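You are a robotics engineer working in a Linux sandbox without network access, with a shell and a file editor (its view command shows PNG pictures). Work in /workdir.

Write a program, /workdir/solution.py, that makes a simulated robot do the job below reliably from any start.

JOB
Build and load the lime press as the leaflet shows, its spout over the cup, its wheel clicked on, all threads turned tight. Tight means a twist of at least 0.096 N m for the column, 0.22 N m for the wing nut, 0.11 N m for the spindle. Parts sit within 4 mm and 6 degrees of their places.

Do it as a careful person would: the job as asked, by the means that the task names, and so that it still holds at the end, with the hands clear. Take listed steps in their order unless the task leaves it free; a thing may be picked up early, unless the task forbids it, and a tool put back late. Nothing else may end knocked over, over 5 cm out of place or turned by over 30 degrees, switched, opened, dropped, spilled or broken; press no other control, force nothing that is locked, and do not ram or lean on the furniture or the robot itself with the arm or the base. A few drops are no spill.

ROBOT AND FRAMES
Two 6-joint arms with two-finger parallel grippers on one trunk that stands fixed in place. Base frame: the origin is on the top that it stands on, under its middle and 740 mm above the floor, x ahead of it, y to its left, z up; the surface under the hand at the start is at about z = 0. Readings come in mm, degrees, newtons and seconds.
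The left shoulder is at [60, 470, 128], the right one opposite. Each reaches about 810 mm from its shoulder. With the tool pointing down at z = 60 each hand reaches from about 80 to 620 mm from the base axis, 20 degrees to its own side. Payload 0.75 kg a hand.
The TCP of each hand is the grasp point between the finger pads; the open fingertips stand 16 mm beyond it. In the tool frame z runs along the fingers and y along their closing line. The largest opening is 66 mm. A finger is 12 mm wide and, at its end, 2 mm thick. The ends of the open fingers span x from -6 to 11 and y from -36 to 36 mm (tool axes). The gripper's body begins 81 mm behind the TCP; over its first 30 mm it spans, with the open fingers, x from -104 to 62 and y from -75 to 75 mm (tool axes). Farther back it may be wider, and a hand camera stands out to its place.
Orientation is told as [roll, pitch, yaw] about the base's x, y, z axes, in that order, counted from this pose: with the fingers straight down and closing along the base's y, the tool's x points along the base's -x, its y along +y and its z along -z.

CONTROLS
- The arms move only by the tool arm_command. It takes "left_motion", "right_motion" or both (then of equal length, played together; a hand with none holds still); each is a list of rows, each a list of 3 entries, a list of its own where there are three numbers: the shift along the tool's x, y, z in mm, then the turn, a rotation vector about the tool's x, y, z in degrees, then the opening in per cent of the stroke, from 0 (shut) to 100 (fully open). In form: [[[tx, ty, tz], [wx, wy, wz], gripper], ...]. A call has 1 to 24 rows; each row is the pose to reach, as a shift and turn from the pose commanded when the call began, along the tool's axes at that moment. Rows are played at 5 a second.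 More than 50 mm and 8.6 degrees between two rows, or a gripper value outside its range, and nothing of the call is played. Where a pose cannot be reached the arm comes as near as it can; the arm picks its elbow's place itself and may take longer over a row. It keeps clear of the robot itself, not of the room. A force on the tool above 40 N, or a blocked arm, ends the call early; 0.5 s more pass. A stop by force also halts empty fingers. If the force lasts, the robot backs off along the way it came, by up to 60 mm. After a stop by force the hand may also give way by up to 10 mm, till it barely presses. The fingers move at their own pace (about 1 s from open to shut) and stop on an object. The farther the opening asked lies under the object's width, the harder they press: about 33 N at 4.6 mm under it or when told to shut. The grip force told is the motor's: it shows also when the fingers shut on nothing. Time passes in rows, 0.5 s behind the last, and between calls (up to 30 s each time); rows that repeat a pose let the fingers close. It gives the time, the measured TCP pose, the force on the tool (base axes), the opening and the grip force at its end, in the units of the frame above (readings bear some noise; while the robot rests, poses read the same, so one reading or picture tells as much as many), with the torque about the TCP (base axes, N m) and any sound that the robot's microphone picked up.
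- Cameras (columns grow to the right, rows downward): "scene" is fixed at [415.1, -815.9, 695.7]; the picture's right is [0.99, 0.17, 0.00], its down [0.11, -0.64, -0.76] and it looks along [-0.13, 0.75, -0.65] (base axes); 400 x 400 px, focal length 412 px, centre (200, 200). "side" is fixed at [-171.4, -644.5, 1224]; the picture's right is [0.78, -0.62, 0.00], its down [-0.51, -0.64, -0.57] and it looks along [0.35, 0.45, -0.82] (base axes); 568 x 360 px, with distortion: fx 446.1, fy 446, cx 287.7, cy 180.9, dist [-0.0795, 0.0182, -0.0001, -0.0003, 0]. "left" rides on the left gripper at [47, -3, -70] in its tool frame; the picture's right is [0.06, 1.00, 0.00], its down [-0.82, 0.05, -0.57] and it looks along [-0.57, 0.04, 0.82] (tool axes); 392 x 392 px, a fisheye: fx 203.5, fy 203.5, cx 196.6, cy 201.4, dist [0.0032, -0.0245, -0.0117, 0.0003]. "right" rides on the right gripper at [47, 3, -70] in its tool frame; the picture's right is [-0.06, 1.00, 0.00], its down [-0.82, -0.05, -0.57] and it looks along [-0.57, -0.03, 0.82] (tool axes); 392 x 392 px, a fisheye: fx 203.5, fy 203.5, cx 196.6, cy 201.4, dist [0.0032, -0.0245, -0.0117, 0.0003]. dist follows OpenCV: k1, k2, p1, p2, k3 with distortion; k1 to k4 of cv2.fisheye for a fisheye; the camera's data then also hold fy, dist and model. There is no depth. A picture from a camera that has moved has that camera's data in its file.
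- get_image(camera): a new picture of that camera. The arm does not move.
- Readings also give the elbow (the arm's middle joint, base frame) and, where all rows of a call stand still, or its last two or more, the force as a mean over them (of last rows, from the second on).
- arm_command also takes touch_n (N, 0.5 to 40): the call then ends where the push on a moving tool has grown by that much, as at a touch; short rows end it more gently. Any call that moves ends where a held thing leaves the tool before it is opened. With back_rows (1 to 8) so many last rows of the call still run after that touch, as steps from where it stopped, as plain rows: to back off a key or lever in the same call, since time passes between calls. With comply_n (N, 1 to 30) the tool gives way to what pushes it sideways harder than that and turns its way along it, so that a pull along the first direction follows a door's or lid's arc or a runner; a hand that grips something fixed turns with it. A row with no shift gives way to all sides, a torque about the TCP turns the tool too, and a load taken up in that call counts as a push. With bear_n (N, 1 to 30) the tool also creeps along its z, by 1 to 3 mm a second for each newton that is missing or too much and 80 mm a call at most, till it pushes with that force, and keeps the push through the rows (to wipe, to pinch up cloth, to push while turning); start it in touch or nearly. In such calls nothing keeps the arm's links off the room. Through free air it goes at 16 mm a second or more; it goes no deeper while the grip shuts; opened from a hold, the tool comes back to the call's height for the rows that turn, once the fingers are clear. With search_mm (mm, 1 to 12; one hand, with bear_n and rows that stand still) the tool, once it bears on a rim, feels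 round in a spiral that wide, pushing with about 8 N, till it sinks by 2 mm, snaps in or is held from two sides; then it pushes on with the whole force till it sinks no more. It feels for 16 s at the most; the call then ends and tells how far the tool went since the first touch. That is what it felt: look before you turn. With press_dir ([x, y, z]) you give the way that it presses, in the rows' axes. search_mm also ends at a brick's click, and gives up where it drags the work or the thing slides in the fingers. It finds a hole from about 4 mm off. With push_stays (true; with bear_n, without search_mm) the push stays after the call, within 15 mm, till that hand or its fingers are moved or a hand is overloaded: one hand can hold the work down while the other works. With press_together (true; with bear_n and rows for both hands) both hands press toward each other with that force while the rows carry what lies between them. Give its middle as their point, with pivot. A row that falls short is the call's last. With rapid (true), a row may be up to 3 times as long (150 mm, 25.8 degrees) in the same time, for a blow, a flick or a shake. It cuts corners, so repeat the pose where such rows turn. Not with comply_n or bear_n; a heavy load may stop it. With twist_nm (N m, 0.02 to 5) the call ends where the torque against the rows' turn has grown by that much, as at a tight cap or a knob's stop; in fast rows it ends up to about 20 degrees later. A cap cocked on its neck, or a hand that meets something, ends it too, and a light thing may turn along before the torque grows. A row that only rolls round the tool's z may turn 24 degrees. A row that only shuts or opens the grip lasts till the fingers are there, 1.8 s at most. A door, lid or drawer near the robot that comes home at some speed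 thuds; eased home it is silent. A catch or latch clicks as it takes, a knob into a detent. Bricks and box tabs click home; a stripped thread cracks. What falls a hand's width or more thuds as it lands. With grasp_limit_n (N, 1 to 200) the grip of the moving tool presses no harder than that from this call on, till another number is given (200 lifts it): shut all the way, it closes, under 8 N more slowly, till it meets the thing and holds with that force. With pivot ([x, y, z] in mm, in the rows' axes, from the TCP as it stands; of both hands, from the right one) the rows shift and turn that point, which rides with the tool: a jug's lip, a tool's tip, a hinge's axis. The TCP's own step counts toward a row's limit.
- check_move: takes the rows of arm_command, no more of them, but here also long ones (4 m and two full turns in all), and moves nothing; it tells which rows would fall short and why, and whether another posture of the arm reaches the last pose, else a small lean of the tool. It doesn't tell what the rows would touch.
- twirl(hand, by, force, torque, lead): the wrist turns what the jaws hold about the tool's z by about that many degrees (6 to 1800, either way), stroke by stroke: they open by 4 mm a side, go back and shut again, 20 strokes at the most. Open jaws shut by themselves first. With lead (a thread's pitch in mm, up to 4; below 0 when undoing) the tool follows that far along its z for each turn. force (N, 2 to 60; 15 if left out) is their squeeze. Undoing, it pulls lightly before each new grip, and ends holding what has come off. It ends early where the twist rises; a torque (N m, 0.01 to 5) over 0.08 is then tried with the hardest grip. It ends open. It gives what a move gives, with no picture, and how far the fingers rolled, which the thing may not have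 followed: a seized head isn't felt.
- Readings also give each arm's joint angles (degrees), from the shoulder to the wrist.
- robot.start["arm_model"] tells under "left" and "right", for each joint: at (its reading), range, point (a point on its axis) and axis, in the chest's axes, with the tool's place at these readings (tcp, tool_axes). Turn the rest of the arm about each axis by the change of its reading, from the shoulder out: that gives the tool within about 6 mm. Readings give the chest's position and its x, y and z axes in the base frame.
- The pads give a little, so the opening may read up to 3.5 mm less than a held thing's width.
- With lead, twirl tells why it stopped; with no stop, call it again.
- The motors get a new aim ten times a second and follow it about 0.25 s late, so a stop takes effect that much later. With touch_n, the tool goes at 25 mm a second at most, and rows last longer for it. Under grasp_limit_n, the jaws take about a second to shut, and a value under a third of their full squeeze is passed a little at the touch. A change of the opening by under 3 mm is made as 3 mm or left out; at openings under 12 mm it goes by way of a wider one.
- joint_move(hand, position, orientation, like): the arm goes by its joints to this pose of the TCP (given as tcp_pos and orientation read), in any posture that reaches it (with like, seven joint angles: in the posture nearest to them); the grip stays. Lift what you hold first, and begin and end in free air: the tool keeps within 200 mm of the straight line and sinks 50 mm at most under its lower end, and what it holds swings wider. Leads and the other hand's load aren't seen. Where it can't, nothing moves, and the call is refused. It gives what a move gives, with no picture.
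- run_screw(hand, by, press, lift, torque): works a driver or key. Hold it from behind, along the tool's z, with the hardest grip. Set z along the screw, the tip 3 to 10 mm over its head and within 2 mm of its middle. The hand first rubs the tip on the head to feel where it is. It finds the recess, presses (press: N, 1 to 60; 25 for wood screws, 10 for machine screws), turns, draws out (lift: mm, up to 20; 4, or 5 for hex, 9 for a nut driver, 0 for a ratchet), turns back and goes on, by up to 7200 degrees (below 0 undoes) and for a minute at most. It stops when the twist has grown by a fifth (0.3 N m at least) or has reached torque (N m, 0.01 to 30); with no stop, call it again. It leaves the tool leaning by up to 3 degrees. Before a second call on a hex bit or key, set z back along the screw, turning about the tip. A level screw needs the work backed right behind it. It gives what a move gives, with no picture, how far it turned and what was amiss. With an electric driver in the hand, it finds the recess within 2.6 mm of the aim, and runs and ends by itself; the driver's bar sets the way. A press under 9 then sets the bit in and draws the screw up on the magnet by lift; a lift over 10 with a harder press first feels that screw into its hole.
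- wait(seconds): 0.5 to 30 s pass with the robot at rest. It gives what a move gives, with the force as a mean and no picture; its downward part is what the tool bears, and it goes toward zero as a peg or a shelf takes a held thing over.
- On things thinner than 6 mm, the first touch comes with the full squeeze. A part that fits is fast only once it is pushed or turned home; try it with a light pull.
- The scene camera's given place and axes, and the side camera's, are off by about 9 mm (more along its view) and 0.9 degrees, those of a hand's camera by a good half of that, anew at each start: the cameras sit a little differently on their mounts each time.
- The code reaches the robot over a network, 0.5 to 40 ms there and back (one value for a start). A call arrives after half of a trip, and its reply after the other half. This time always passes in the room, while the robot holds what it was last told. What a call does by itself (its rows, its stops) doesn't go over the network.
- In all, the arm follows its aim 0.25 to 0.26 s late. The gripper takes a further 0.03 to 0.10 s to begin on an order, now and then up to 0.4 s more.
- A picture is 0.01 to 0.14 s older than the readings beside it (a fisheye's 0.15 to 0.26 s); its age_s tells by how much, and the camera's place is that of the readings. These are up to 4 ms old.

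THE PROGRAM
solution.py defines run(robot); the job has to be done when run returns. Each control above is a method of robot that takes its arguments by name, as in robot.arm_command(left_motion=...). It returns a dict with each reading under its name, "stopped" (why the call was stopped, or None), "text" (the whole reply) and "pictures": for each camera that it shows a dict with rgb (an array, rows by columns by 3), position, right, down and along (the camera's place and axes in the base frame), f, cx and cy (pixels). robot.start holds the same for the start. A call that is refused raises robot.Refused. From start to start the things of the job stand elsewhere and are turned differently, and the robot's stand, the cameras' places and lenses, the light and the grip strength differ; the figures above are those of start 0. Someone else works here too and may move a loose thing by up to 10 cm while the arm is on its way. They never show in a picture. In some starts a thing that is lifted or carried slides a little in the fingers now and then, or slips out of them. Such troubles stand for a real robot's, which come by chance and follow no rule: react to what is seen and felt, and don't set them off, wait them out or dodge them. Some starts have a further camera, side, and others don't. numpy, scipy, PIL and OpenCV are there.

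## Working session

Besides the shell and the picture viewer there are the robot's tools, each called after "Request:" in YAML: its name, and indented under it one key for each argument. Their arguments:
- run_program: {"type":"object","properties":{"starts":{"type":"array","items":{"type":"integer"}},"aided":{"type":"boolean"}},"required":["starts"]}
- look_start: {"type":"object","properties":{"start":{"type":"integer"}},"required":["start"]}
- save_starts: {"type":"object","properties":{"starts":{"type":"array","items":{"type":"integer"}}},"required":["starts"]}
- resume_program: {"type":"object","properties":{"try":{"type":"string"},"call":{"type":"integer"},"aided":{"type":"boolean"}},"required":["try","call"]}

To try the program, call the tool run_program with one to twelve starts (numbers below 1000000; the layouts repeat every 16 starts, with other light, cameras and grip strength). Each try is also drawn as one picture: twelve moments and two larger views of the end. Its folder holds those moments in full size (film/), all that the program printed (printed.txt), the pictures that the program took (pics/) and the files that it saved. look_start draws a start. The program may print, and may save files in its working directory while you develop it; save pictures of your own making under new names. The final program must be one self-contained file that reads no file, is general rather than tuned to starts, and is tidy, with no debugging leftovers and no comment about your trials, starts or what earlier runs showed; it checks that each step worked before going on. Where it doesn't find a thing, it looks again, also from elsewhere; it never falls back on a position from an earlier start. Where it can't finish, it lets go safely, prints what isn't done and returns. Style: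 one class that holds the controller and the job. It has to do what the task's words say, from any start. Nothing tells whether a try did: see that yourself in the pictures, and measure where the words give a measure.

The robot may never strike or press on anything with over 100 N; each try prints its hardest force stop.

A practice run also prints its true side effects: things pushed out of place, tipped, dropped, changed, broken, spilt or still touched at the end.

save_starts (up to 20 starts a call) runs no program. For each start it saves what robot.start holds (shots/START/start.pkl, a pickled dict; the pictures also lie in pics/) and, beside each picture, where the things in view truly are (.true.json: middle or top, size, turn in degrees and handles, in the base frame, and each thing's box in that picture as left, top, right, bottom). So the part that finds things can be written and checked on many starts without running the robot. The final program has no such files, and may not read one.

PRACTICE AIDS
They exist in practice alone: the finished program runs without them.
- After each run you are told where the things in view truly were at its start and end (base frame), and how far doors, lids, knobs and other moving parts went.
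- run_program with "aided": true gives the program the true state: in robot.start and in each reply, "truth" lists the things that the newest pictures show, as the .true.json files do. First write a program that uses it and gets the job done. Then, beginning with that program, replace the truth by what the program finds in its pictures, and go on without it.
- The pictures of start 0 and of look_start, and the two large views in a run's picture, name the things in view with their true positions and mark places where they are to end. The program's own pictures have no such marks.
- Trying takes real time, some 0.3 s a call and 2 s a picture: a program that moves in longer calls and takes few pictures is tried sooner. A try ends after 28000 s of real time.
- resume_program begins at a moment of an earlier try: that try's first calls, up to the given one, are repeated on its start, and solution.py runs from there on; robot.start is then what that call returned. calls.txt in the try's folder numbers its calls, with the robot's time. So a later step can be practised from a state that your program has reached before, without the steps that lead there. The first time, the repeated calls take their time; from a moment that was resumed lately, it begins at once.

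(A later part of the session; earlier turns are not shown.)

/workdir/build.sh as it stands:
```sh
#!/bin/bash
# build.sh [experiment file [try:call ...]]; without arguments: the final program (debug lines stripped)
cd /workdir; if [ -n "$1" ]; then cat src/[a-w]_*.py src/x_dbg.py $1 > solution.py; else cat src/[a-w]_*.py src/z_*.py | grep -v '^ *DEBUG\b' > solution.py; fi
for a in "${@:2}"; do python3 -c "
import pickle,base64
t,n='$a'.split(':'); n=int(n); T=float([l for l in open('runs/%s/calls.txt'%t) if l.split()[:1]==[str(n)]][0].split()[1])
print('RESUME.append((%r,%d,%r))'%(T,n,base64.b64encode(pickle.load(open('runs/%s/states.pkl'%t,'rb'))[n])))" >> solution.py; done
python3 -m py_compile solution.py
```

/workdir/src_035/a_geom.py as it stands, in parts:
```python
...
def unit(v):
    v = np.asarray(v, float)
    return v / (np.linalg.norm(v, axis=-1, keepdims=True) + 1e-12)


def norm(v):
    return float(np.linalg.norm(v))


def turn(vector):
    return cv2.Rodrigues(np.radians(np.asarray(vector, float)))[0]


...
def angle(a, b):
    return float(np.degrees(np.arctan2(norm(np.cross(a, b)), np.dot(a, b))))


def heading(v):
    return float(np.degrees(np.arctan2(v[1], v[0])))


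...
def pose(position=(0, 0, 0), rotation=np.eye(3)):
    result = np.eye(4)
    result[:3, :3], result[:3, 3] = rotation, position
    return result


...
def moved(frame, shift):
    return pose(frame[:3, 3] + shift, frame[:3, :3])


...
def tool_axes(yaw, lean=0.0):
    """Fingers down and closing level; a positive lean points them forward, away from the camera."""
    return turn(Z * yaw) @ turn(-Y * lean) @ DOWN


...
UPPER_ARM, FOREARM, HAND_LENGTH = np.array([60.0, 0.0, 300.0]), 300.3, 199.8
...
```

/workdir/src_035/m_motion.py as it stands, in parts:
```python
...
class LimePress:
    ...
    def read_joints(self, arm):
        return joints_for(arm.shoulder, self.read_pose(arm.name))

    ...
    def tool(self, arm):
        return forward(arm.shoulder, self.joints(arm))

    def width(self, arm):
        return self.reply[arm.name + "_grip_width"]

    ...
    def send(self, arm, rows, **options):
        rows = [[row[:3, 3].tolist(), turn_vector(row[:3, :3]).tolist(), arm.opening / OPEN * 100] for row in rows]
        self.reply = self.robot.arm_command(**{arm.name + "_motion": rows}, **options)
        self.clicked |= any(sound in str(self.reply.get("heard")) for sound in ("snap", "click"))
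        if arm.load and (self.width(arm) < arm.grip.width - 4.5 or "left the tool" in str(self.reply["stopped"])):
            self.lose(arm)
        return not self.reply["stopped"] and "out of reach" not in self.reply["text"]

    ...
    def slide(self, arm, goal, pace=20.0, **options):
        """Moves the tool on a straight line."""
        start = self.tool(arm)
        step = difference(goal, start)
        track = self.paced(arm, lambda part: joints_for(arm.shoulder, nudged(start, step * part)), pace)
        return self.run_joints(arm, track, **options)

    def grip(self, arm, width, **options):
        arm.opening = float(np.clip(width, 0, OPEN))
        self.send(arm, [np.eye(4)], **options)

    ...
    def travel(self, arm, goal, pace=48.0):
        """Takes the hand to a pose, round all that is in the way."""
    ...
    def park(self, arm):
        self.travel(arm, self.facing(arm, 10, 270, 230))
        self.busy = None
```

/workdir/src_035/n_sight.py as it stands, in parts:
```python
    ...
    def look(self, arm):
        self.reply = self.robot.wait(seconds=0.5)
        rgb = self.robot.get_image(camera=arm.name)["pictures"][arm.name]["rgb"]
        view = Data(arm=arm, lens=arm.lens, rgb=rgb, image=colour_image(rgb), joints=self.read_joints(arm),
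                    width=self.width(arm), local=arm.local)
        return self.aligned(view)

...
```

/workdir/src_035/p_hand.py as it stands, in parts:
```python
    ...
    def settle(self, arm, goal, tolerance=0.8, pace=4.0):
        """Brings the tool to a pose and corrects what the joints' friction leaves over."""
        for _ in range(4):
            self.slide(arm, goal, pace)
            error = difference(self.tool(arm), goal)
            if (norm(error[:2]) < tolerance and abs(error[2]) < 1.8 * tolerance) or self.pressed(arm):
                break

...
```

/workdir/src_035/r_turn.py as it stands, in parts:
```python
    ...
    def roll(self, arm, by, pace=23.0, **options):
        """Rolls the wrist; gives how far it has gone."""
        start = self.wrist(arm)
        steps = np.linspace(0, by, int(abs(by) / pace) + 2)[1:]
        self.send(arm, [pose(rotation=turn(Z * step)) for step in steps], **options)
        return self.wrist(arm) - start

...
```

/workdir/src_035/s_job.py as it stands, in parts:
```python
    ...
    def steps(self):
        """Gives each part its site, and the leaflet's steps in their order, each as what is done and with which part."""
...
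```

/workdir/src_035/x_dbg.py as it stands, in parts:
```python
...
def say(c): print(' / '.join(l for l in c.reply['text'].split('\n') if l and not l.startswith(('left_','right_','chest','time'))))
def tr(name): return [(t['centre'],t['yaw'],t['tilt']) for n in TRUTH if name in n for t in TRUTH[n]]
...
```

```bash
cd /workdir; cat > ex_jump.py <<'EOF'
def experiment(c):
    arm=c.arms['right']; c.busy=arm; c.steps(); arm.load=arm.hold=None; arm.opening=10.9
    np.set_printoptions(precision=2)
    def rep(tag,look=True):
        if look: c.look(arm)
        print(tag,c.tool(arm)[:3,3].round(1),c.read_joints(arm),c.width(arm),c.reply['right_ft_force'],*([tr('nut'),tr('base')] if look else []))
    rep('start'); c.grip(arm,44); rep('44'); arm.opening=62; c.send(arm,[pose([0,0,-k]) for k in (2,4,5)]); rep('62')
    for k in range(4): c.roll(arm,-45); rep('roll')
    arm.play=np.zeros(6); c.slide(arm,moved(c.tool(arm),[-10,-15,45]),8); c.park(arm)
    def over(point,limit,roll):
        az=heading(point-arm.shoulder)
        for lean in np.arange(0,40,.5):
            axes=tool_axes(az,lean); tool=pose(point-axes[:,2]*9.5,axes)
            if norm(tool[:3,3]-HAND_LENGTH*tool[:3,2]-arm.shoulder)<limit: break
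        return tool@pose(rotation=turn(Z*roll))
    point=arm.shoulder*[1,1,0]+turn(Z*5)@[400,0,182]
    for radius,limit in ((559,599),(559,590),(500,599)):
        point=np.array([378,-10,290.]) if radius>550 else np.array([345,-59,290.]); point[:2]-=unit((point-arm.shoulder)[:2])*(62 if radius>550 else 75)
        c.travel(arm,over(point+Z*15,limit,-22)); print('limit',limit,'lean',angle(over(point,limit,0)[:3,2],-Z))
        for k in range(6):
            c.slide(arm,over(point+Z*(9 if k%2 else -9),limit,-22),5); c.settle(arm,over(point,limit,-22)); a=c.tool(arm)[:3,3]; q=c.read_joints(arm); play=arm.play.copy()
            c.grip(arm,20); b=c.tool(arm)[:3,3]; c.roll(arm,180); d=c.tool(arm)[:3,3]; q2=c.read_joints(arm); c.grip(arm,60); c.roll(arm,-180); e=c.tool(arm)[:3,3]
            print(' play',play[:5],'grip',(b-a).round(1),'roll',(d-b).round(1),'dq',(q2-q)[:5],'back',(e-d).round(1))
    c.grip(arm,20); c.roll(arm,180,twist_nm=0.02); say(c)
EOF
./build.sh ex_jump.py 035_start62:1105
```

```text
(no output)
```

Request:
resume_program:
  try: "035_start62"
  call: 1390
  aided: true

```text
start 62: the program ran to its end; ended at 2119 s after 181 calls; force stops 0; side effects: none; picture: runs/036_start62/film.png
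truly, at the start (base frame, mm): red press base middle [356.0, -80.0, 30.0], turned -90.0 degrees; blue juice cup middle [267.0, 311.0, 23.0], turned 94.0 degrees; juice pan middle [496.0, 308.0, 18.0], turned 164.0 degrees; black drain disc middle [368.0, 299.0, 13.0], turned 130.0 degrees; steel basket middle [463.0, 201.0, 41.0], turned 96.0 degrees; lime slice middle [276.0, 173.0, 16.0], turned 90.0 degrees; lime slice middle [276.0, 98.0, 16.0], turned 130.0 degrees; wooden plunger middle [363.0, 115.0, 38.0], turned -90.0 degrees; red crossbar middle [401.0, -340.0, 31.0], turned -86.0 degrees; washer middle [330.0, -257.0, 22.0], turned -86.0 degrees; washer middle [270.0, -261.0, 22.0], turned -86.0 degrees; column middle [465.0, -250.0, 94.0], turned -86.0 degrees; wing nut middle [335.0, -325.0, 20.0], turned -86.0 degrees; column middle [469.0, -310.0, 94.0], turned -86.0 degrees; wing nut middle [275.0, -329.0, 20.0], turned -86.0 degrees; spindle middle [475.0, -357.0, 22.0], turned 7.0 degrees
truly, at the end (base frame, mm): red press base middle [356.0, -80.0, 30.0], turned -90.0 degrees; blue juice cup middle [309.0, -80.0, 36.0], turned -28.0 degrees; juice pan middle [369.0, -80.0, 66.0], turned -92.0 degrees; black drain disc middle [378.0, -81.0, 67.0], turned -1.0 degrees; steel basket middle [379.0, -81.0, 94.0], turned 34.0 degrees; lime slice middle [378.0, -80.0, 77.0], turned 58.0 degrees; lime slice middle [378.0, -80.0, 89.0], turned 118.0 degrees; wooden plunger middle [379.0, -81.0, 123.0], turned -105.0 degrees; red crossbar middle [379.0, -79.0, 165.0], turned -90.0 degrees; washer middle [377.0, -9.0, 170.0], turned -47.0 degrees; washer middle [378.0, -149.0, 170.0], turned -118.0 degrees; column middle [378.0, -10.0, 102.0], turned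 99.0 degrees; wing nut middle [334.0, -325.0, 20.0], turned -86.0 degrees; column middle [378.0, -150.0, 102.0], turned -58.0 degrees; wing nut middle [378.0, -10.0, 185.0], turned -115.0 degrees; spindle middle [474.0, -355.0, 22.0], turned 48.0 degrees
[-0.    0.55  0.08  0.03  0.09] back [ 0.2  0.1 -1.9]
 play [-0.1   0.63 -0.5  -0.17  0.13] grip [0.3 0.5 0.1] roll [ 0.5  0.6 -1.9] dq [-0.02  0.61 -0.72  0.03  0.33] back [ 0.4 -0.5  0.8]
 play [ 0.2   0.63 -0.32  0.05 -0.23] grip [-1.2 -0.3  2.9] roll [ 1.9  2.  -6.8] dq [-0.02  0.5  -0.09  0.16 -0.07] back [-0.2 -0.1  1.5]
 play [-0.14  0.62  0.23 -0.08  0.12] grip [-0.2 -0.4 -2.5] roll [ 1.3  1.3 -3.3] dq [-0.03  0.49  0.31 -0.04 -0.08] back [ 0.5 -0.3  0.1]
 play [ 0.19 -0.22  0.58  0.07 -0.25] grip [-0.1 -0.   1. ] roll [ 0.8  1.3 -3.3] dq [ 0.03  0.21  0.11 -0.04 -0.28] back [-1.5  0.1 -0.4]
 play [ 0.21  0.16  0.52  0.03 -0.25] grip [ 0.8  0.6 -2. ] roll [-1.2 -0.2 -1.4] dq [ 0.02 -0.02  0.72  0.11 -0.26] back [-0.4 -0.9  3.6]
limit 590 lean 10.0
 play [-0.1  -0.53  0.6   0.23  0.08] grip [-0.2 -0.4 -0.3] roll [-1.1 -0.7  0.5] dq [-0.02 -0.47  0.75  0.2  -0.2 ] back [-0.8 -1.4  4. ]
 play [ 0.25 -0.63  0.6  -0.03 -0.25] grip [ 1.3  0.9 -2.1] roll [-0.6 -0.1  0.6] dq [ 0.08 -0.03  0.38 -0.25 -0.47] back [-0.4  0.5 -0.8]
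 play [-0.18  0.63 -0.38 -0.08 -0.06] grip [ 0.5 -0.1 -0. ] roll [0.9 0.7 2. ] dq [-0.04  0.49 -1.22 -0.15  0.47] back [ 0.2 -0.6 -2.4]
 play [ 0.25  0.58 -0.5  -0.23 -0.25] grip [0.3 0.7 0.1] roll [ 0.8  0.9 -1. ] dq [ 0.08  0.66 -0.95 -0.2   0.34] back [-0.7 -0.7  1.1]
 play [-0.02  0.35 -0.6   0.08  0.25] grip [-0.   0.2  1.4] roll [-0.2  0.8  0.8] dq [-0.03  0.07 -0.52  0.28  0.04] back [-0.   0.4  0.9]
 play [ 0.24 -0.24 -0.38 -0.01  0.25] grip [-0.2 -0.2  0.2] roll [-0.1  0.6 -0.2] dq [ 0.01  0.05 -0.09  0.11  0.03] back [ 0.1 -1.3  0.3]
limit 599 lean 0.0
 play [ 0.29  0.59  0.31  0.23 -0.05] grip [-0.3  1.2 -3.1] roll [-1.1 -0.8 -0.1] dq [ 0.07 -0.02  0.67  0.27 -0.22] back [0.4 0.2 0.3]
 play [ 0.31  0.63  0.38  0.2  -0.14] grip [-0.8  0.8  0. ] roll [ 0.3  0.6 -0.7] dq [ 0.02  0.18 -0.13  0.33 -0.03] back [ 0.4 -0.4 -0.4]
 play [-0.05  0.4  -0.15 -0.12 -0.08] grip [ 1.5  0.2 -0.2] roll [ 0.3  0.2 -0.2] dq [-0.04  0.21 -0.23 -0.29 -0.1 ] back [-0.4 -0.2  0.1]
 play [0.29 0.63 0.01 0.19 0.24] grip [-0.5 -0.5 -0.1] roll [-1.2  0.3 -0.5] dq [ 0.03  0.16 -0.11  0.32  0.51] back [-0.2  0.2 -1.3]
 play [ 0.23 -0.63  0.6   0.11 -0.25] grip [-0.4 -0.8 -1.3] roll [ 0.3  0.2 -0.7] dq [-0.02 -0.05  0.48 -0.03 -0.13] back [-0.6 -0.4  0.6]
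 play [ 0.31  0.6  -0.09  0.03 -0.25] grip [0.7 1.  0.6] roll [ 0.1  0.4 -0. ] dq [ 0.05  0.15 -0.34 -0.07 -0.17] back [-0.1  1.1 -1. ]
right joints allow a turn about the tool's z of: [10.0, -330.0]
```

```bash
cd /workdir && ls src && wc -c src/* && cat src/m_motion.py
```

```text
a_geom.py
b_vision.py
c_parts.py
d_search.py
m_motion.py
n_sight.py
o_stock.py
p_hand.py
q_set.py
r_turn.py
s_job.py
x_dbg.py
z_run.py
  5090 src/a_geom.py
 12348 src/b_vision.py
 12904 src/c_parts.py
 29012 src/d_search.py
 13127 src/m_motion.py
  6708 src/n_sight.py
  3230 src/o_stock.py
 28351 src/p_hand.py
 16193 src/q_set.py
 10245 src/r_turn.py
  5844 src/s_job.py
  4175 src/x_dbg.py
    47 src/z_run.py
147274 total


class Trouble(Exception):
    """A step has not come out as it should."""


class Missing(Trouble):
    """A part is nowhere to be seen."""


ARM_DOUBT = np.array([1.2, 0.7, 0.7, 2, 2, 2, 4, 4, 5, 0.5, 0.5, 0.5])
POSTURE_DOUBT = 0.1
STOCK = ("crossbar", "column", "column", "cup", "lime", "lime", "plunger", "wheel", "disc", "pan", "basket", "nut", "nut",
         "washer", "washer", "spindle")


class LimePress:
    def __init__(self, robot):
        self.robot = robot
        self.reply = robot.start
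        self.arms = {}
        for index, hand in enumerate(HANDS):
            picture = robot.start["pictures"][hand]
            left, _, right = np.linalg.svd(np.array([picture[key] for key in ("right", "down", "along")]).T)
            self.arms[hand] = Data(
                name=hand, side=1 - 2 * index, errors=slice(12 * index, 12 * index + 12),
                shoulder=np.round(robot.start["chest position"]) + robot.start["arm_model"][hand]["point"][1],
                lens=Data(f=picture["f"], centre=np.array([picture["cx"], picture["cy"]]), dist=picture["dist"]),
                mount=inverse(self.read_pose(hand)) @ pose(picture["position"], left @ right),
                play=np.zeros(6), white=None, local=np.zeros(6), opening=OPEN, load=None, hold=None, grip=None)
        self.errors = np.zeros(27)
        self.doubt = np.diag(np.r_[ARM_DOUBT, ARM_DOUBT, 15, 15, 4] ** 2)
        self.base_guess = self.busy = None
        self.drift = np.eye(4)
        self.clicked = self.started = False
        self.boards, self.parts = {}, []

    # ------------------------------------------------------------ where the arms are

    def read_pose(self, hand):
        roll, pitch, yaw = self.reply[hand + "_orientation"]
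        return pose(self.reply[hand + "_tcp_pos"], turn(Z * yaw) @ turn(Y * pitch) @ turn(X * roll) @ DOWN)

    def read_joints(self, arm):
        return joints_for(arm.shoulder, self.read_pose(arm.name))

    def offsets(self, arm):
        return self.errors[arm.errors][:6] + arm.local

    def joints(self, arm):
        return self.read_joints(arm) + self.offsets(arm)

    def tool(self, arm):
        return forward(arm.shoulder, self.joints(arm))

    def width(self, arm):
        return self.reply[arm.name + "_grip_width"]

    def base(self, errors=None):
        x, y, yaw = (self.errors if errors is None else errors)[24:]
        return nudged(self.base_guess, np.array([x, y, 0, 0, 0, yaw]))

    def press(self):
        """The frame of the base, drifted to where the last look at the crossbar has shown it."""
        return self.drift @ self.base()

    def pressed(self, arm):
        """Whether the force on the tool is more than the joints' friction feigns."""
        return norm(self.reply[arm.name + "_ft_force"]) > 14

    # ------------------------------------------------------------ moving

    def send(self, arm, rows, **options):
        rows = [[row[:3, 3].tolist(), turn_vector(row[:3, :3]).tolist(), arm.opening / OPEN * 100] for row in rows]
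        self.reply = self.robot.arm_command(**{arm.name + "_motion": rows}, **options)
        self.clicked |= any(sound in str(self.reply.get("heard")) for sound in ("snap", "click"))
        if arm.load and (self.width(arm) < arm.grip.width - 4.5 or "left the tool" in str(self.reply["stopped"])):
            self.lose(arm)
        return not self.reply["stopped"] and "out of reach" not in self.reply["text"]

    def lose(self, arm):
        """Notes that the load has fallen: back to where it came from, onto its seat or somewhere under the hand."""
        part, middle = arm.load, place(self.tool(arm) @ arm.hold, arm.load.shape.middle)
        back = (place(part.source, part.shape.middle) - middle) * [1, 1, 0]
        part.hints = [frame for frame, near in ((self.goal(part), 60), (part.source, 150)) if norm((frame[:3, 3] - middle)[:2]) < near]
        part.frame, part.fallen = pose([*middle[:2], 5] + back * min(1.0, 70 / (norm(back) + 1))), True
        arm.load = arm.hold = None
        arm.play = -sag(arm.shoulder, self.read_joints(arm))
        raise Trouble(f"the {part.kind} has slipped out of the fingers")

    def run_joints(self, arm, track, contact=False, **options):
        """Follows joint angles, leading each joint by its sag and by the play that friction causes."""
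        last, play = self.read_joints(arm), arm.play
        aims = [forward(arm.shoulder, last + sag(arm.shoulder, last) + play)]
        limit = 3 if options.get("rapid") else 1
        for q in np.array(track) - self.offsets(arm):
            play = play + (np.sign(q - last) * JOINT_PLAY - play) * ramp(np.abs(q - last), 0.015, 0.045)
            last, aim = q, q + sag(arm.shoulder, q) + play
            before = aims[-1]
            step = difference(forward(arm.shoulder, aim), before)
            count = int(max(norm(step[:3]) / 49, norm(step[3:]) / 8.4) / limit) + 1
            aims += [nudged(before, step * (index + 1) / count) for index in range(count)]
        for first in range(0, len(aims) - 1, 24):
            arrived = self.send(arm, [inverse(aims[first]) @ row for row in aims[first + 1:first + 25]], **options)
            if not arrived:
                break
        now = self.read_joints(arm)
        lead = aim - now - sag(arm.shoulder, now)
        if not arrived:
            arm.play = -sag(arm.shoulder, now) if self.reply["stopped"] else np.zeros(6)
        else:
            arm.play = lead if contact or self.pressed(arm) else np.clip(lead, -1.15 * JOINT_PLAY, 1.15 * JOINT_PLAY)
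        return arrived

    def paced(self, arm, joints_at, pace, ease=True):
        """Rows along a way, none longer than pace, the last ones shorter."""
        samples = [forward(arm.shoulder, joints_at(part)) for part in np.linspace(0, 1, 9)]
        steps = np.array([difference(b, a) for a, b in zip(samples, samples[1:])])
        count = 8 * max(np.linalg.norm(steps[:, :3], axis=1).max() / pace,
                        np.linalg.norm(steps[:, 3:], axis=1).max() / min(15.0, pace / 3))
        parts = list(np.linspace(0, 1, int(count) + 2)[1:])
        if ease:
            parts[-1:] = [1 - 0.4 / len(parts), 1 - 0.12 / len(parts), 1]
        return [joints_at(part) for part in parts]

    def slide(self, arm, goal, pace=20.0, **options):
        """Moves the tool on a straight line."""
        start = self.tool(arm)
        step = difference(goal, start)
        track = self.paced(arm, lambda part: joints_for(arm.shoulder, nudged(start, step * part)), pace)
        return self.run_joints(arm, track, **options)

    def grip(self, arm, width, **options):
        arm.opening = float(np.clip(width, 0, OPEN))
        self.send(arm, [np.eye(4)], **options)

    # ------------------------------------------------------------ finding a way

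    def furniture(self):
        """The mast, the boards and the base with the leaflet behind it, each as (frame, solids), its flat plate first."""
        found = [(np.eye(4), MAST)] + [(board.frame, board.shape.solids) for board in self.boards.values()]
        return found + ([] if self.base_guess is None else [(self.base(), BASE.solids + LEAFLET.solids)])

    def placed(self, without=()):
        return [(part.frame, part.shape.solids) for part in self.parts
                if part.frame is not None and not any(part is other for other in without)]

    def obstacles(self, without=()):
        return self.furniture() + self.placed(without)

    def clearance(self, arm, q, obstacles, carried):
        """The room around the hand, the forearm and the carried points (tool axes) at these joint angles."""
        elbow, wrist, _, tool = arm_frames(arm.shoulder, q)
        points = place(tool, np.vstack([HAND_POINTS, carried]))
        forearm = np.linspace(wrist, elbow, 20) - Z * 32
        beside, above = np.linalg.norm(points[:, :2] - arm.shoulder[:2], axis=1) - 100, points[:, 2] - 80
        own = min(np.hypot(beside.clip(0), above.clip(0)).min() - 5, distance_to_link(points, arm.shoulder, elbow) - 35)
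        return min(distance_to(obstacles, np.vstack([points, forearm])), points[:, 2].min(), own)

    def allowed(self, arm, tool):
        """Asks the robot whether it lets the arm come so near to its own body."""
        if norm((tool[:3, 3] - arm.shoulder)[:2]) > 330:
            return True
        q = joints_for(arm.shoulder, tool) - self.offsets(arm)
        row = inverse(self.read_pose(arm.name)) @ forward(arm.shoulder, q + sag(arm.shoulder, q))
        rows = [[row[:3, 3].tolist(), turn_vector(row[:3, :3]).tolist(), 100]]
        return "no clear posture" not in self.robot.check_move(**{arm.name + "_motion": rows})["text"]

    def carried_points(self, arm):
        points = finger_points(self.width(arm))
        return np.vstack([points, place(arm.hold, surface_points(arm.load.shape.solids))]) if arm.load else points

    def raised(self, arm, frame, height, pull):
        """Joint angles for a pose lifted to a height and pulled towards the shoulder, as far as the reach demands."""
        inward = unit((arm.shoulder - frame[:3, 3]) * [1, 1, 0])
        pull = min(pull, max(0.0, norm((arm.shoulder - frame[:3, 3])[:2]) - 280))
        frame = moved(frame, Z * max(0.0, height - frame[2, 3]) + inward * pull)
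        for _ in range(20):
            if norm(frame[:3, 3] - HAND_LENGTH * frame[:3, 2] - arm.shoulder) < 597:
                break
            frame = moved(frame, inward * 8)
        return np.clip(joints_for(arm.shoulder, frame), *JOINT_LIMITS)

    def span(self, arm, a, b):
        """The length of the way between two postures."""
        return max(norm(forward(arm.shoulder, a)[:3, 3] - forward(arm.shoulder, b)[:3, 3]), 2.5 * np.abs(a - b).max())

    def find_route(self, arm, goal):
        """The postures along the shortest arch that leaves room all round; if none does, the best one is bent until it does."""
        obstacles, carried = self.obstacles([arm.load]), self.carried_points(arm)
        ends = [self.joints(arm), joints_for(arm.shoulder, goal)]
        frames = [forward(arm.shoulder, q) for q in ends]
        wanted = [min(30.0, self.clearance(arm, q, obstacles, carried)) - 1.5 for q in ends]

        def spans(route):
            return [self.span(arm, a, b) for a, b in zip(route, route[1:])]

        def cost_of(route, bound):
            total = cost = sum(spans(route))
            for a, b, span, gone in zip(route, route[1:], spans(route), np.cumsum([0] + spans(route))):
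                count = int(span / 14) + 1
                for part in (np.arange(count) + 0.5) / count:
                    if cost >= bound:
                        return cost
                    at = gone + part * span
                    need = min(30.0, wanted[0] + 0.15 * at, wanted[1] + 0.15 * (total - at))
                    room = self.clearance(arm, a + part * (b - a), obstacles, carried)
                    cost += 0.5 * max(0.0, need - room) ** 2 + 3000 * (room < min(4.0, need))
            return cost

        arches = [[ends[0], *(self.raised(arm, frame, height, pull) for frame in frames), ends[1]] for pull in (0, 70, 160)
                  for height in min(frame[2, 3] for frame in frames) + np.array([20, 50, 90, 130, 180, 240])]
        routes, best, least = sorted([ends] + arches, key=lambda route: sum(spans(route))), None, np.inf
        chance = np.random.default_rng(int(self.reply["time"]))
        for index in range(300):
            if index < len(routes):
                route = routes[index]
            elif least > sum(spans(best)) + 400:
                bends = best[1:-1] or ends
                route = [ends[0], *(np.clip(q + chance.normal(0, chance.choice([0, 3, 8]), 6), *JOINT_LIMITS) for q in bends), ends[1]]
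            else:
                break
            cost = cost_of(route, least)
            if cost < least:
                best, least = route, cost
        if least > 3000:
            raise Trouble(f"the {arm.name} arm finds no free way")
        return best

    def travel(self, arm, goal, pace=48.0):
        """Takes the hand to a pose, round all that is in the way."""
        if self.busy not in (None, arm):
            self.park(self.busy)
        self.busy, arm.local = arm, np.zeros(6)
        route, track = self.find_route(arm, goal), []
        for a, b in zip(route, route[1:]):
            if b is route[-1] or self.span(arm, a, b) > 1:
                track += self.paced(arm, lambda part: a + part * (b - a), pace, ease=b is route[-1])
        if not self.run_joints(arm, track, rapid=True) and norm(self.tool(arm)[:3, 3] - goal[:3, 3]) > 12:
            raise Trouble(f"the {arm.name} arm has been stopped on its way")

    def facing(self, arm, azimuth, radius, height, lean=0.0, roll=0.0):
        """A pose given from the arm's shoulder, with the azimuth counted towards the other arm."""
        yaw = -arm.side * azimuth
        position = arm.shoulder * [1, 1, 0] + turn(Z * yaw) @ [radius, 0, height]
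        return pose(position, tool_axes(yaw + roll, lean))

    def park(self, arm):
        self.travel(arm, self.facing(arm, 10, 270, 230))
        self.busy = None
```

```bash
cd /workdir && cat src/r_turn.py src/s_job.py src/z_run.py
```

```text
    # ------------------------------------------------------------ turning threads

    def over(self, arm, point, depth, roll):
        """The most upright tool pose that has a point between the pads, with the wrist at this roll."""
        azimuth = heading(point - arm.shoulder)
        for lean in np.arange(0, 40, 0.5):
            axes = tool_axes(azimuth, lean)
            tool = pose(point - axes[:, 2] * (PAD[2] - depth), axes)
            if norm(tool[:3, 3] - HAND_LENGTH * tool[:3, 2] - arm.shoulder) < 599:
                break
        return tool @ pose(rotation=turn(Z * roll))

    def twist(self, arm):
        """The torque that the wrist exerts clockwise."""
        return -float(self.read_pose(arm.name)[:3, 2] @ self.reply[arm.name + "_moment"])

    def wrist(self, arm):
        return self.read_joints(arm)[5]

    def roll(self, arm, by, pace=23.0, **options):
        """Rolls the wrist; gives how far it has gone."""
        start = self.wrist(arm)
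        steps = np.linspace(0, by, int(abs(by) / pace) + 2)[1:]
        self.send(arm, [pose(rotation=turn(Z * step)) for step in steps], **options)
        return self.wrist(arm) - start

    def to_go(self, part):
        """How far a threaded part has still to go down."""
        return (part.seat - part.site.at)[2, 3]

    def round_thread(self, arm, part, roll, rise=0.0):
        """The tool pose with the fingers round a threaded part, or that far above."""
        thread = THREADS[part.kind]
        depth = min(thread.depth, self.to_go(part) + thread.height - 3)
        return self.over(arm, part.frame[:3, 3] + Z * (thread.height + rise), depth, roll) @ pose(-X * thread.shift)

    def stroke(self, arm, part):
        """The wrist's roll at the start of a stroke, and the stroke's length.

        A nut is held between its wings. A leaning hand keeps its pads nearly upright until the thread has taken well.
        """
        if part.kind == "nut":
            return wrap(heading(part.frame[:3, 3] - arm.shoulder) - heading(part.frame[:3, 0]) + 60, 180) - 60, 180.0
        turns = (part.site.release - self.to_go(part)) / THREADS[part.kind].pitch
        lean = angle(self.round_thread(arm, part, 0)[:3, 2], -Z)
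        half = np.degrees(np.arcsin(min(1.0, (4 + 7 * turns) / max(lean, 1.0))))
        return -half, 2 * half

    def wrist_friction(self, arm):
        """The torque that it takes to roll the empty hand."""
        self.roll(arm, -20)
        readings = []
        for _ in range(4):
            self.roll(arm, 5)
            readings.append(self.twist(arm))
        return float(np.clip(np.median(readings), 0.02, 0.2))

    def fasten(self, part):
        """Sets a threaded part on its thread and turns it down until it is tight."""
        if not self.turns_up(part) and part.seat is None:
            self.set_in(part)
        thread, arm = THREADS[part.kind], self.nearest_arm(part.frame[:3, 3])
        start, clear = self.stroke(arm, part)[0], part.shape.height - thread.height + thread.depth + 10
        self.face(arm, part.site, lambda: self.round_thread(arm, part, start, clear))
        self.grip(arm, thread.opening, grasp_limit_n=thread.squeeze)
        friction = self.wrist_friction(arm)
        self.slide(arm, self.round_thread(arm, part, start, clear / 2), 8)
        DEBUG and print("  wind", part.kind, arm.name, "lean %.1f" % angle(self.tool(arm)[:3, 2], -Z), "start %.0f friction %.2f" % (start, friction))
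        try:
            self.wind(arm, part, friction)
        finally:
            self.grip(arm, thread.opening, grasp_limit_n=200)
            self.slide(arm, moved(self.tool(arm), Z * clear), 12)
            self.grip(arm, OPEN)

    def wind(self, arm, part, friction):
        """Turns a part down its thread, stroke by stroke, and tightens it at the end."""
        thread, site, overdue = THREADS[part.kind], part.site, 0.0
        for count in range(32):
            self.regrip(arm, part, thread.squeeze, look=count % 2 == 0)
            if part.kind == "spindle" and self.to_go(part) > site.release - 3:
                self.slide(arm, moved(self.tool(arm), -Z * 5), 3, contact=True)
            near_end = self.to_go(part) < 0.2 * site.release
            length = min(self.stroke(arm, part)[1], 160 - self.wrist(arm))
            gone = self.turn_down(arm, part, length, pace=12.0 if near_end else 23.0, twist_nm=thread.notice)
            overdue += gone * (self.to_go(part) < 0.01)
            DEBUG and print("  stroke %d gone %.0f left %.1f M %.2f w %.1f" % (count, gone, self.to_go(part), self.twist(arm), self.width(arm)), difference(self.tool(arm), self.round_thread(arm, part, self.wrist(arm)))[:3], near_truth(self, part))
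            if (self.reply["stopped"] or overdue > 300) and self.tighten(arm, part, friction):
                if self.to_go(part) < 0.2 * site.release or self.tighten(arm, part, friction, anew=True):
                    return self.seat(part, moved(part.frame, -Z * self.to_go(part)))
            if overdue > 1100:
                break
        part.seat, part.fallen = None, True
        raise Trouble(f"the {part.kind} does not get tight")

    def holds(self, arm, part):
        """Whether the opening tells that the fingers are on the round body of a threaded part."""
        low, high = THREADS[part.kind].held
        return low < self.width(arm) < high

    def regrip(self, arm, part, squeeze, look=False, start=None):
        """Opens the fingers, rolls them back, centres them anew round a threaded part and shuts them on it.

        Round a nut they roll well above the crossbar, and a quarter turn on where they have met its wings.
        """
        thread, winged = THREADS[part.kind], part.kind == "nut"
        for attempt, along in enumerate((0, 0, 0, 2.5, -2.5)):
            roll = self.stroke(arm, part)[0] if start is None else start
            if self.width(arm) < thread.opening - 3:
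                self.grip(arm, thread.opening)
            if winged:
                arm.opening = 62
                self.slide(arm, self.round_thread(arm, part, self.wrist(arm), 9), 5)
            if abs(roll - self.wrist(arm)) > 4:
                self.roll(arm, roll - self.wrist(arm))
            if (look or attempt) and not any(self.sight_site(arm, part.site)):
                raise Trouble("the press has been moved")
            arm.opening = thread.opening
            goal = self.round_thread(arm, part, roll) @ pose(-X * along)
            error = difference(self.tool(arm), goal)
            if norm(error[:2]) > 1.0 or abs(error[2]) > 2.0:
                self.settle(arm, goal)
            self.grip(arm, thread.width - 4.7, grasp_limit_n=squeeze)
            if self.holds(arm, part):
                return
            DEBUG and print("  missed", self.width(arm), difference(self.tool(arm), goal)[:3])
            if winged and self.width(arm) > 24:
                self.seat(part, pose(part.frame[:3, 3], turn(Z * heading(self.tool(arm)[:3, 1]))))
        part.seat, part.fallen = None, True
        raise Trouble(f"the {part.kind} is not on its thread")

    def turn_down(self, arm, part, by, **options):
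        """Turns a held part on its thread and notes how far it has come; gives the turn."""
        gone = self.roll(arm, by, **options)
        drop = min(THREADS[part.kind].pitch * gone / 360, self.to_go(part))
        self.seat(part, pose(part.frame[:3, 3] - Z * drop, turn(Z * heading(self.tool(arm)[:3, 0]))))
        return gone

    def tighten(self, arm, part, friction, anew=False):
        """Turns on in small steps with the full squeeze; tells whether the thread holds the wanted torque.

        The fingers slip on a round part before its thread can come to harm; a nut is turned by its wings.
        """
        winged, tight, torques = part.kind == "nut", THREADS[part.kind].tight, []
        if anew or not winged or self.wrist(arm) > 45 or not self.holds(arm, part):
            self.regrip(arm, part, 200, look=anew, start=None if winged else -25.0)
        self.grip(arm, THREADS[part.kind].width - 8, grasp_limit_n=200)
        while self.holds(arm, part) and self.wrist(arm) < 160 and len(torques) < (28 if winged else 10):
            self.turn_down(arm, part, 4 if winged else 5)
            torques.append(self.twist(arm) - friction)
            if torques[-1] > tight if winged else len(torques) > 4 and np.median(torques[-4:]) > tight:
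                DEBUG and print("  tight", np.array(torques).round(2).tolist(), "w", self.width(arm), near_truth(self, part))
                return self.holds(arm, part)
            if len(torques) > 5 and max(torques[-5:]) < 0.07:
                break
        DEBUG and print("  not tight", np.array(torques).round(2).tolist(), "w", self.width(arm), near_truth(self, part))
        return False

    # ------------------------------------------------------------ the wheel

    def click_on(self, wheel):
        """Sets the wheel on the spindle's peg and presses on it with the fingertips until it clicks."""
        if not self.turns_up(wheel) and wheel.seat is None:
            self.clicked = False
            self.set_in(wheel)

        def top():
            return place(self.goal(wheel), Z * (wheel.shape.height + wheel.site.release))

        arm = self.nearest_arm(top())
        if not self.clicked:
            self.face(arm, wheel.site, lambda: self.over(arm, top() + Z * 22, 0, 0))
            self.grip(arm, 0, grasp_limit_n=200)
            self.settle(arm, self.over(arm, top() + Z * 3, 0, 0), 1.2)
            for force in (8, 14, 20, 25, 30, 30):
                self.send(arm, [np.eye(4)] * 6, bear_n=force, press_dir=(-self.tool(arm)[2, :3]).tolist())
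                off = place(self.tool(arm), Z * PAD[2]) - top()
                DEBUG and print("  press", force, off, self.reply[arm.name + "_ft_force"], self.clicked)
                if self.clicked or norm(off[:2]) > 12 or off[2] < -10:
                    break
            self.slide(arm, moved(self.tool(arm), Z * 12), 6)
            self.slide(arm, self.over(arm, top() + Z * 30, 0, 0), 10)
            self.grip(arm, OPEN)
        if not self.inspect(wheel, self.two_views(wheel)) or not self.clicked:
            raise Trouble("the wheel has not clicked on")

    # ------------------------------------------------------------ the job

    def steps(self):
        """Gives each part its site, and the leaflet's steps in their order, each as what is done and with which part."""
        parts = {kind: [part for part in self.parts if part.kind == kind] for kind in SHAPES}
        (cup,), (pan,), (disc,), (basket,), (plunger,), (bar,), (spindle,), (wheel,) = (parts[kind] for kind in (
            "cup", "pan", "disc", "basket", "plunger", "crossbar", "spindle", "wheel"))
        sides, threaded = (STUD_SPAN, -STUD_SPAN), (8, 6, 6, 12, 0)
        pedestal = site([PRESS_AT, 0, 52], 8, 1.6, yaw=180, play=1.5, slack=(3.5, 4, 4, 5, 20))
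        steps = [
            (self.stack, cup, site([RING_AT, 0, PLATE_TOP], 7.3, play=2, slack=(3.8, 3.5, 3.5, 5, 0))),
            (self.stack, pan, pedestal),
            (self.aim, pan, pedestal),
            (self.stack, disc, site([PRESS_AT, 0, 63.2], 8, 1.3, on=pan, play=4)),
            (self.stack, basket, site([PRESS_AT, 0, 63.2], 8, on=disc, play=6)),
            *((self.load, lime, site([PRESS_AT, 0, 125.2 - drop], drop, release=drop, on=basket, play=9, slack=(10, 14, 7, 25, 0)))
              for lime, drop in zip(parts["lime"], (54, 42))),
            (self.stack, plunger, site([PRESS_AT, 0, 96.2], 29, release=1, on=basket, play=8)),
            (self.aim, pan, pedestal),
            *((self.fasten, column, site([PRESS_AT, side, PLATE_TOP], 16, release=5, slack=threaded))
              for column, side in zip(parts["column"], sides)),
            (self.stack, bar, site([PRESS_AT, 0, 156.5], 28.5, 1.0, yaw=90, slack=(5, 4.5, 4.5, 4, 0))),
            *((self.stack, washer, site([PRESS_AT, side, 168.5], 16.5, 1.3, release=5.5, high=True, slack=(4.5, 7, 4.2, 25, 0)))
              for washer, side in zip(parts["washer"], sides)),
            *((self.fasten, nut, site([PRESS_AT, side, 171], 14, 1.5, release=7.5, high=True, slack=threaded))
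              for nut, side in zip(parts["nut"], sides)),
            (self.fasten, spindle, site([PRESS_AT, 0, 152], 22.5, 2.0, release=20, sink=1.35, high=True, slack=threaded)),
            (self.click_on, wheel, site([PRESS_AT, 0, 218], 12, 1.3, release=2, push=18, high=True, slack=(5, 7, 7, 8, 0))),
        ]
        for _, part, part.site in steps:
            part.attempt = 0
        return [(self.move_off, part) for part in parts["nut"] + [spindle]] + [step[:2] for step in steps]

    def move_off(self, part):
        """Lays a small part that lies close to the base farther off, while the press is not yet in the way."""
        def close():
            return distance_to([(self.base(), [PLATE])], place(part.frame, part.shape.middle)[None]) < 59

        if part.attempt < 3 and part.frame is not None and close():
            views = self.locate(part)
            if close() and not self.stand_up(part, views):
                self.lay_anew(part, views, 80)

    def carry_out(self, action, part):
        """Does one step; after trouble it clears the hand and tries again."""
        searches = 0
        for part.attempt in range(7):
            try:
                return action(part)
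            except (Trouble, self.robot.Refused) as trouble:
                print(f"{trouble}.")
                with contextlib.suppress(Trouble, self.robot.Refused):
                    self.recover(put_back=part.attempt % 2 or action == self.move_off)
                searches += isinstance(trouble, Missing)
                if searches > 1:
                    break
        raise Trouble(f"the {part.kind} cannot be fitted")

    def recover(self, put_back):
        """Raises the working hand; an empty one is opened, a load may be put back to be taken anew."""
        arm = self.busy
        if arm is None:
            return
        if not arm.load:
            self.grip(arm, min(OPEN, self.width(arm) + 10), grasp_limit_n=200)
        tool = self.tool(arm)
        ways = [moved(tool, Z * 25), tool @ pose(-Z * 25), moved(tool, Z * 15 + unit(arm.shoulder - tool[:3, 3]) * 15)]
        obstacles, carried = self.obstacles([arm.load]), self.carried_points(arm)
        best = max(ways, key=lambda way: self.room_at(arm, way, obstacles, carried))
        if reach_to_spare(arm.shoulder, best) > 0:
            self.slide(arm, best, 8)
        if not arm.load:
            self.grip(arm, OPEN)
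        elif put_back:
            self.put_back(arm)

    def withdraw(self):
        """Puts down what is still held and takes the hands away from the press."""
        for _ in range(3):
            with contextlib.suppress(Trouble, self.robot.Refused):
                if self.busy and self.busy.load:
                    self.put_back(self.busy)
                if self.busy:
                    self.park(self.busy)
                return
            with contextlib.suppress(Trouble, self.robot.Refused):
                self.recover(put_back=False)

    def prepare(self):
        """Finds the base and the parts, and calibrates both hands at the base."""
        self.take_stock(self.calibrate())
        for arm in self.arms.values():
            for roll, lean in ((0, 25), (50, 5), (-50, 5)):
                with contextlib.suppress(Trouble):
                    self.view_base(arm, roll, lean, 170, 120)
        self.started = True

    def build(self):
        steps = None
        try:
            self.prepare()
            steps = self.steps()
            while steps:
                self.carry_out(*steps[0])
                steps.pop(0)
            print("The press is built and loaded.")
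        except (Trouble, self.robot.Refused) as trouble:
            print(f"Stopped: {trouble}. Not fitted:", ", ".join(part.kind for action, part in steps if action not in (self.move_off, self.aim)) if steps else "all parts")
        finally:
            self.withdraw()


def run(robot):
    LimePress(robot).build()
```

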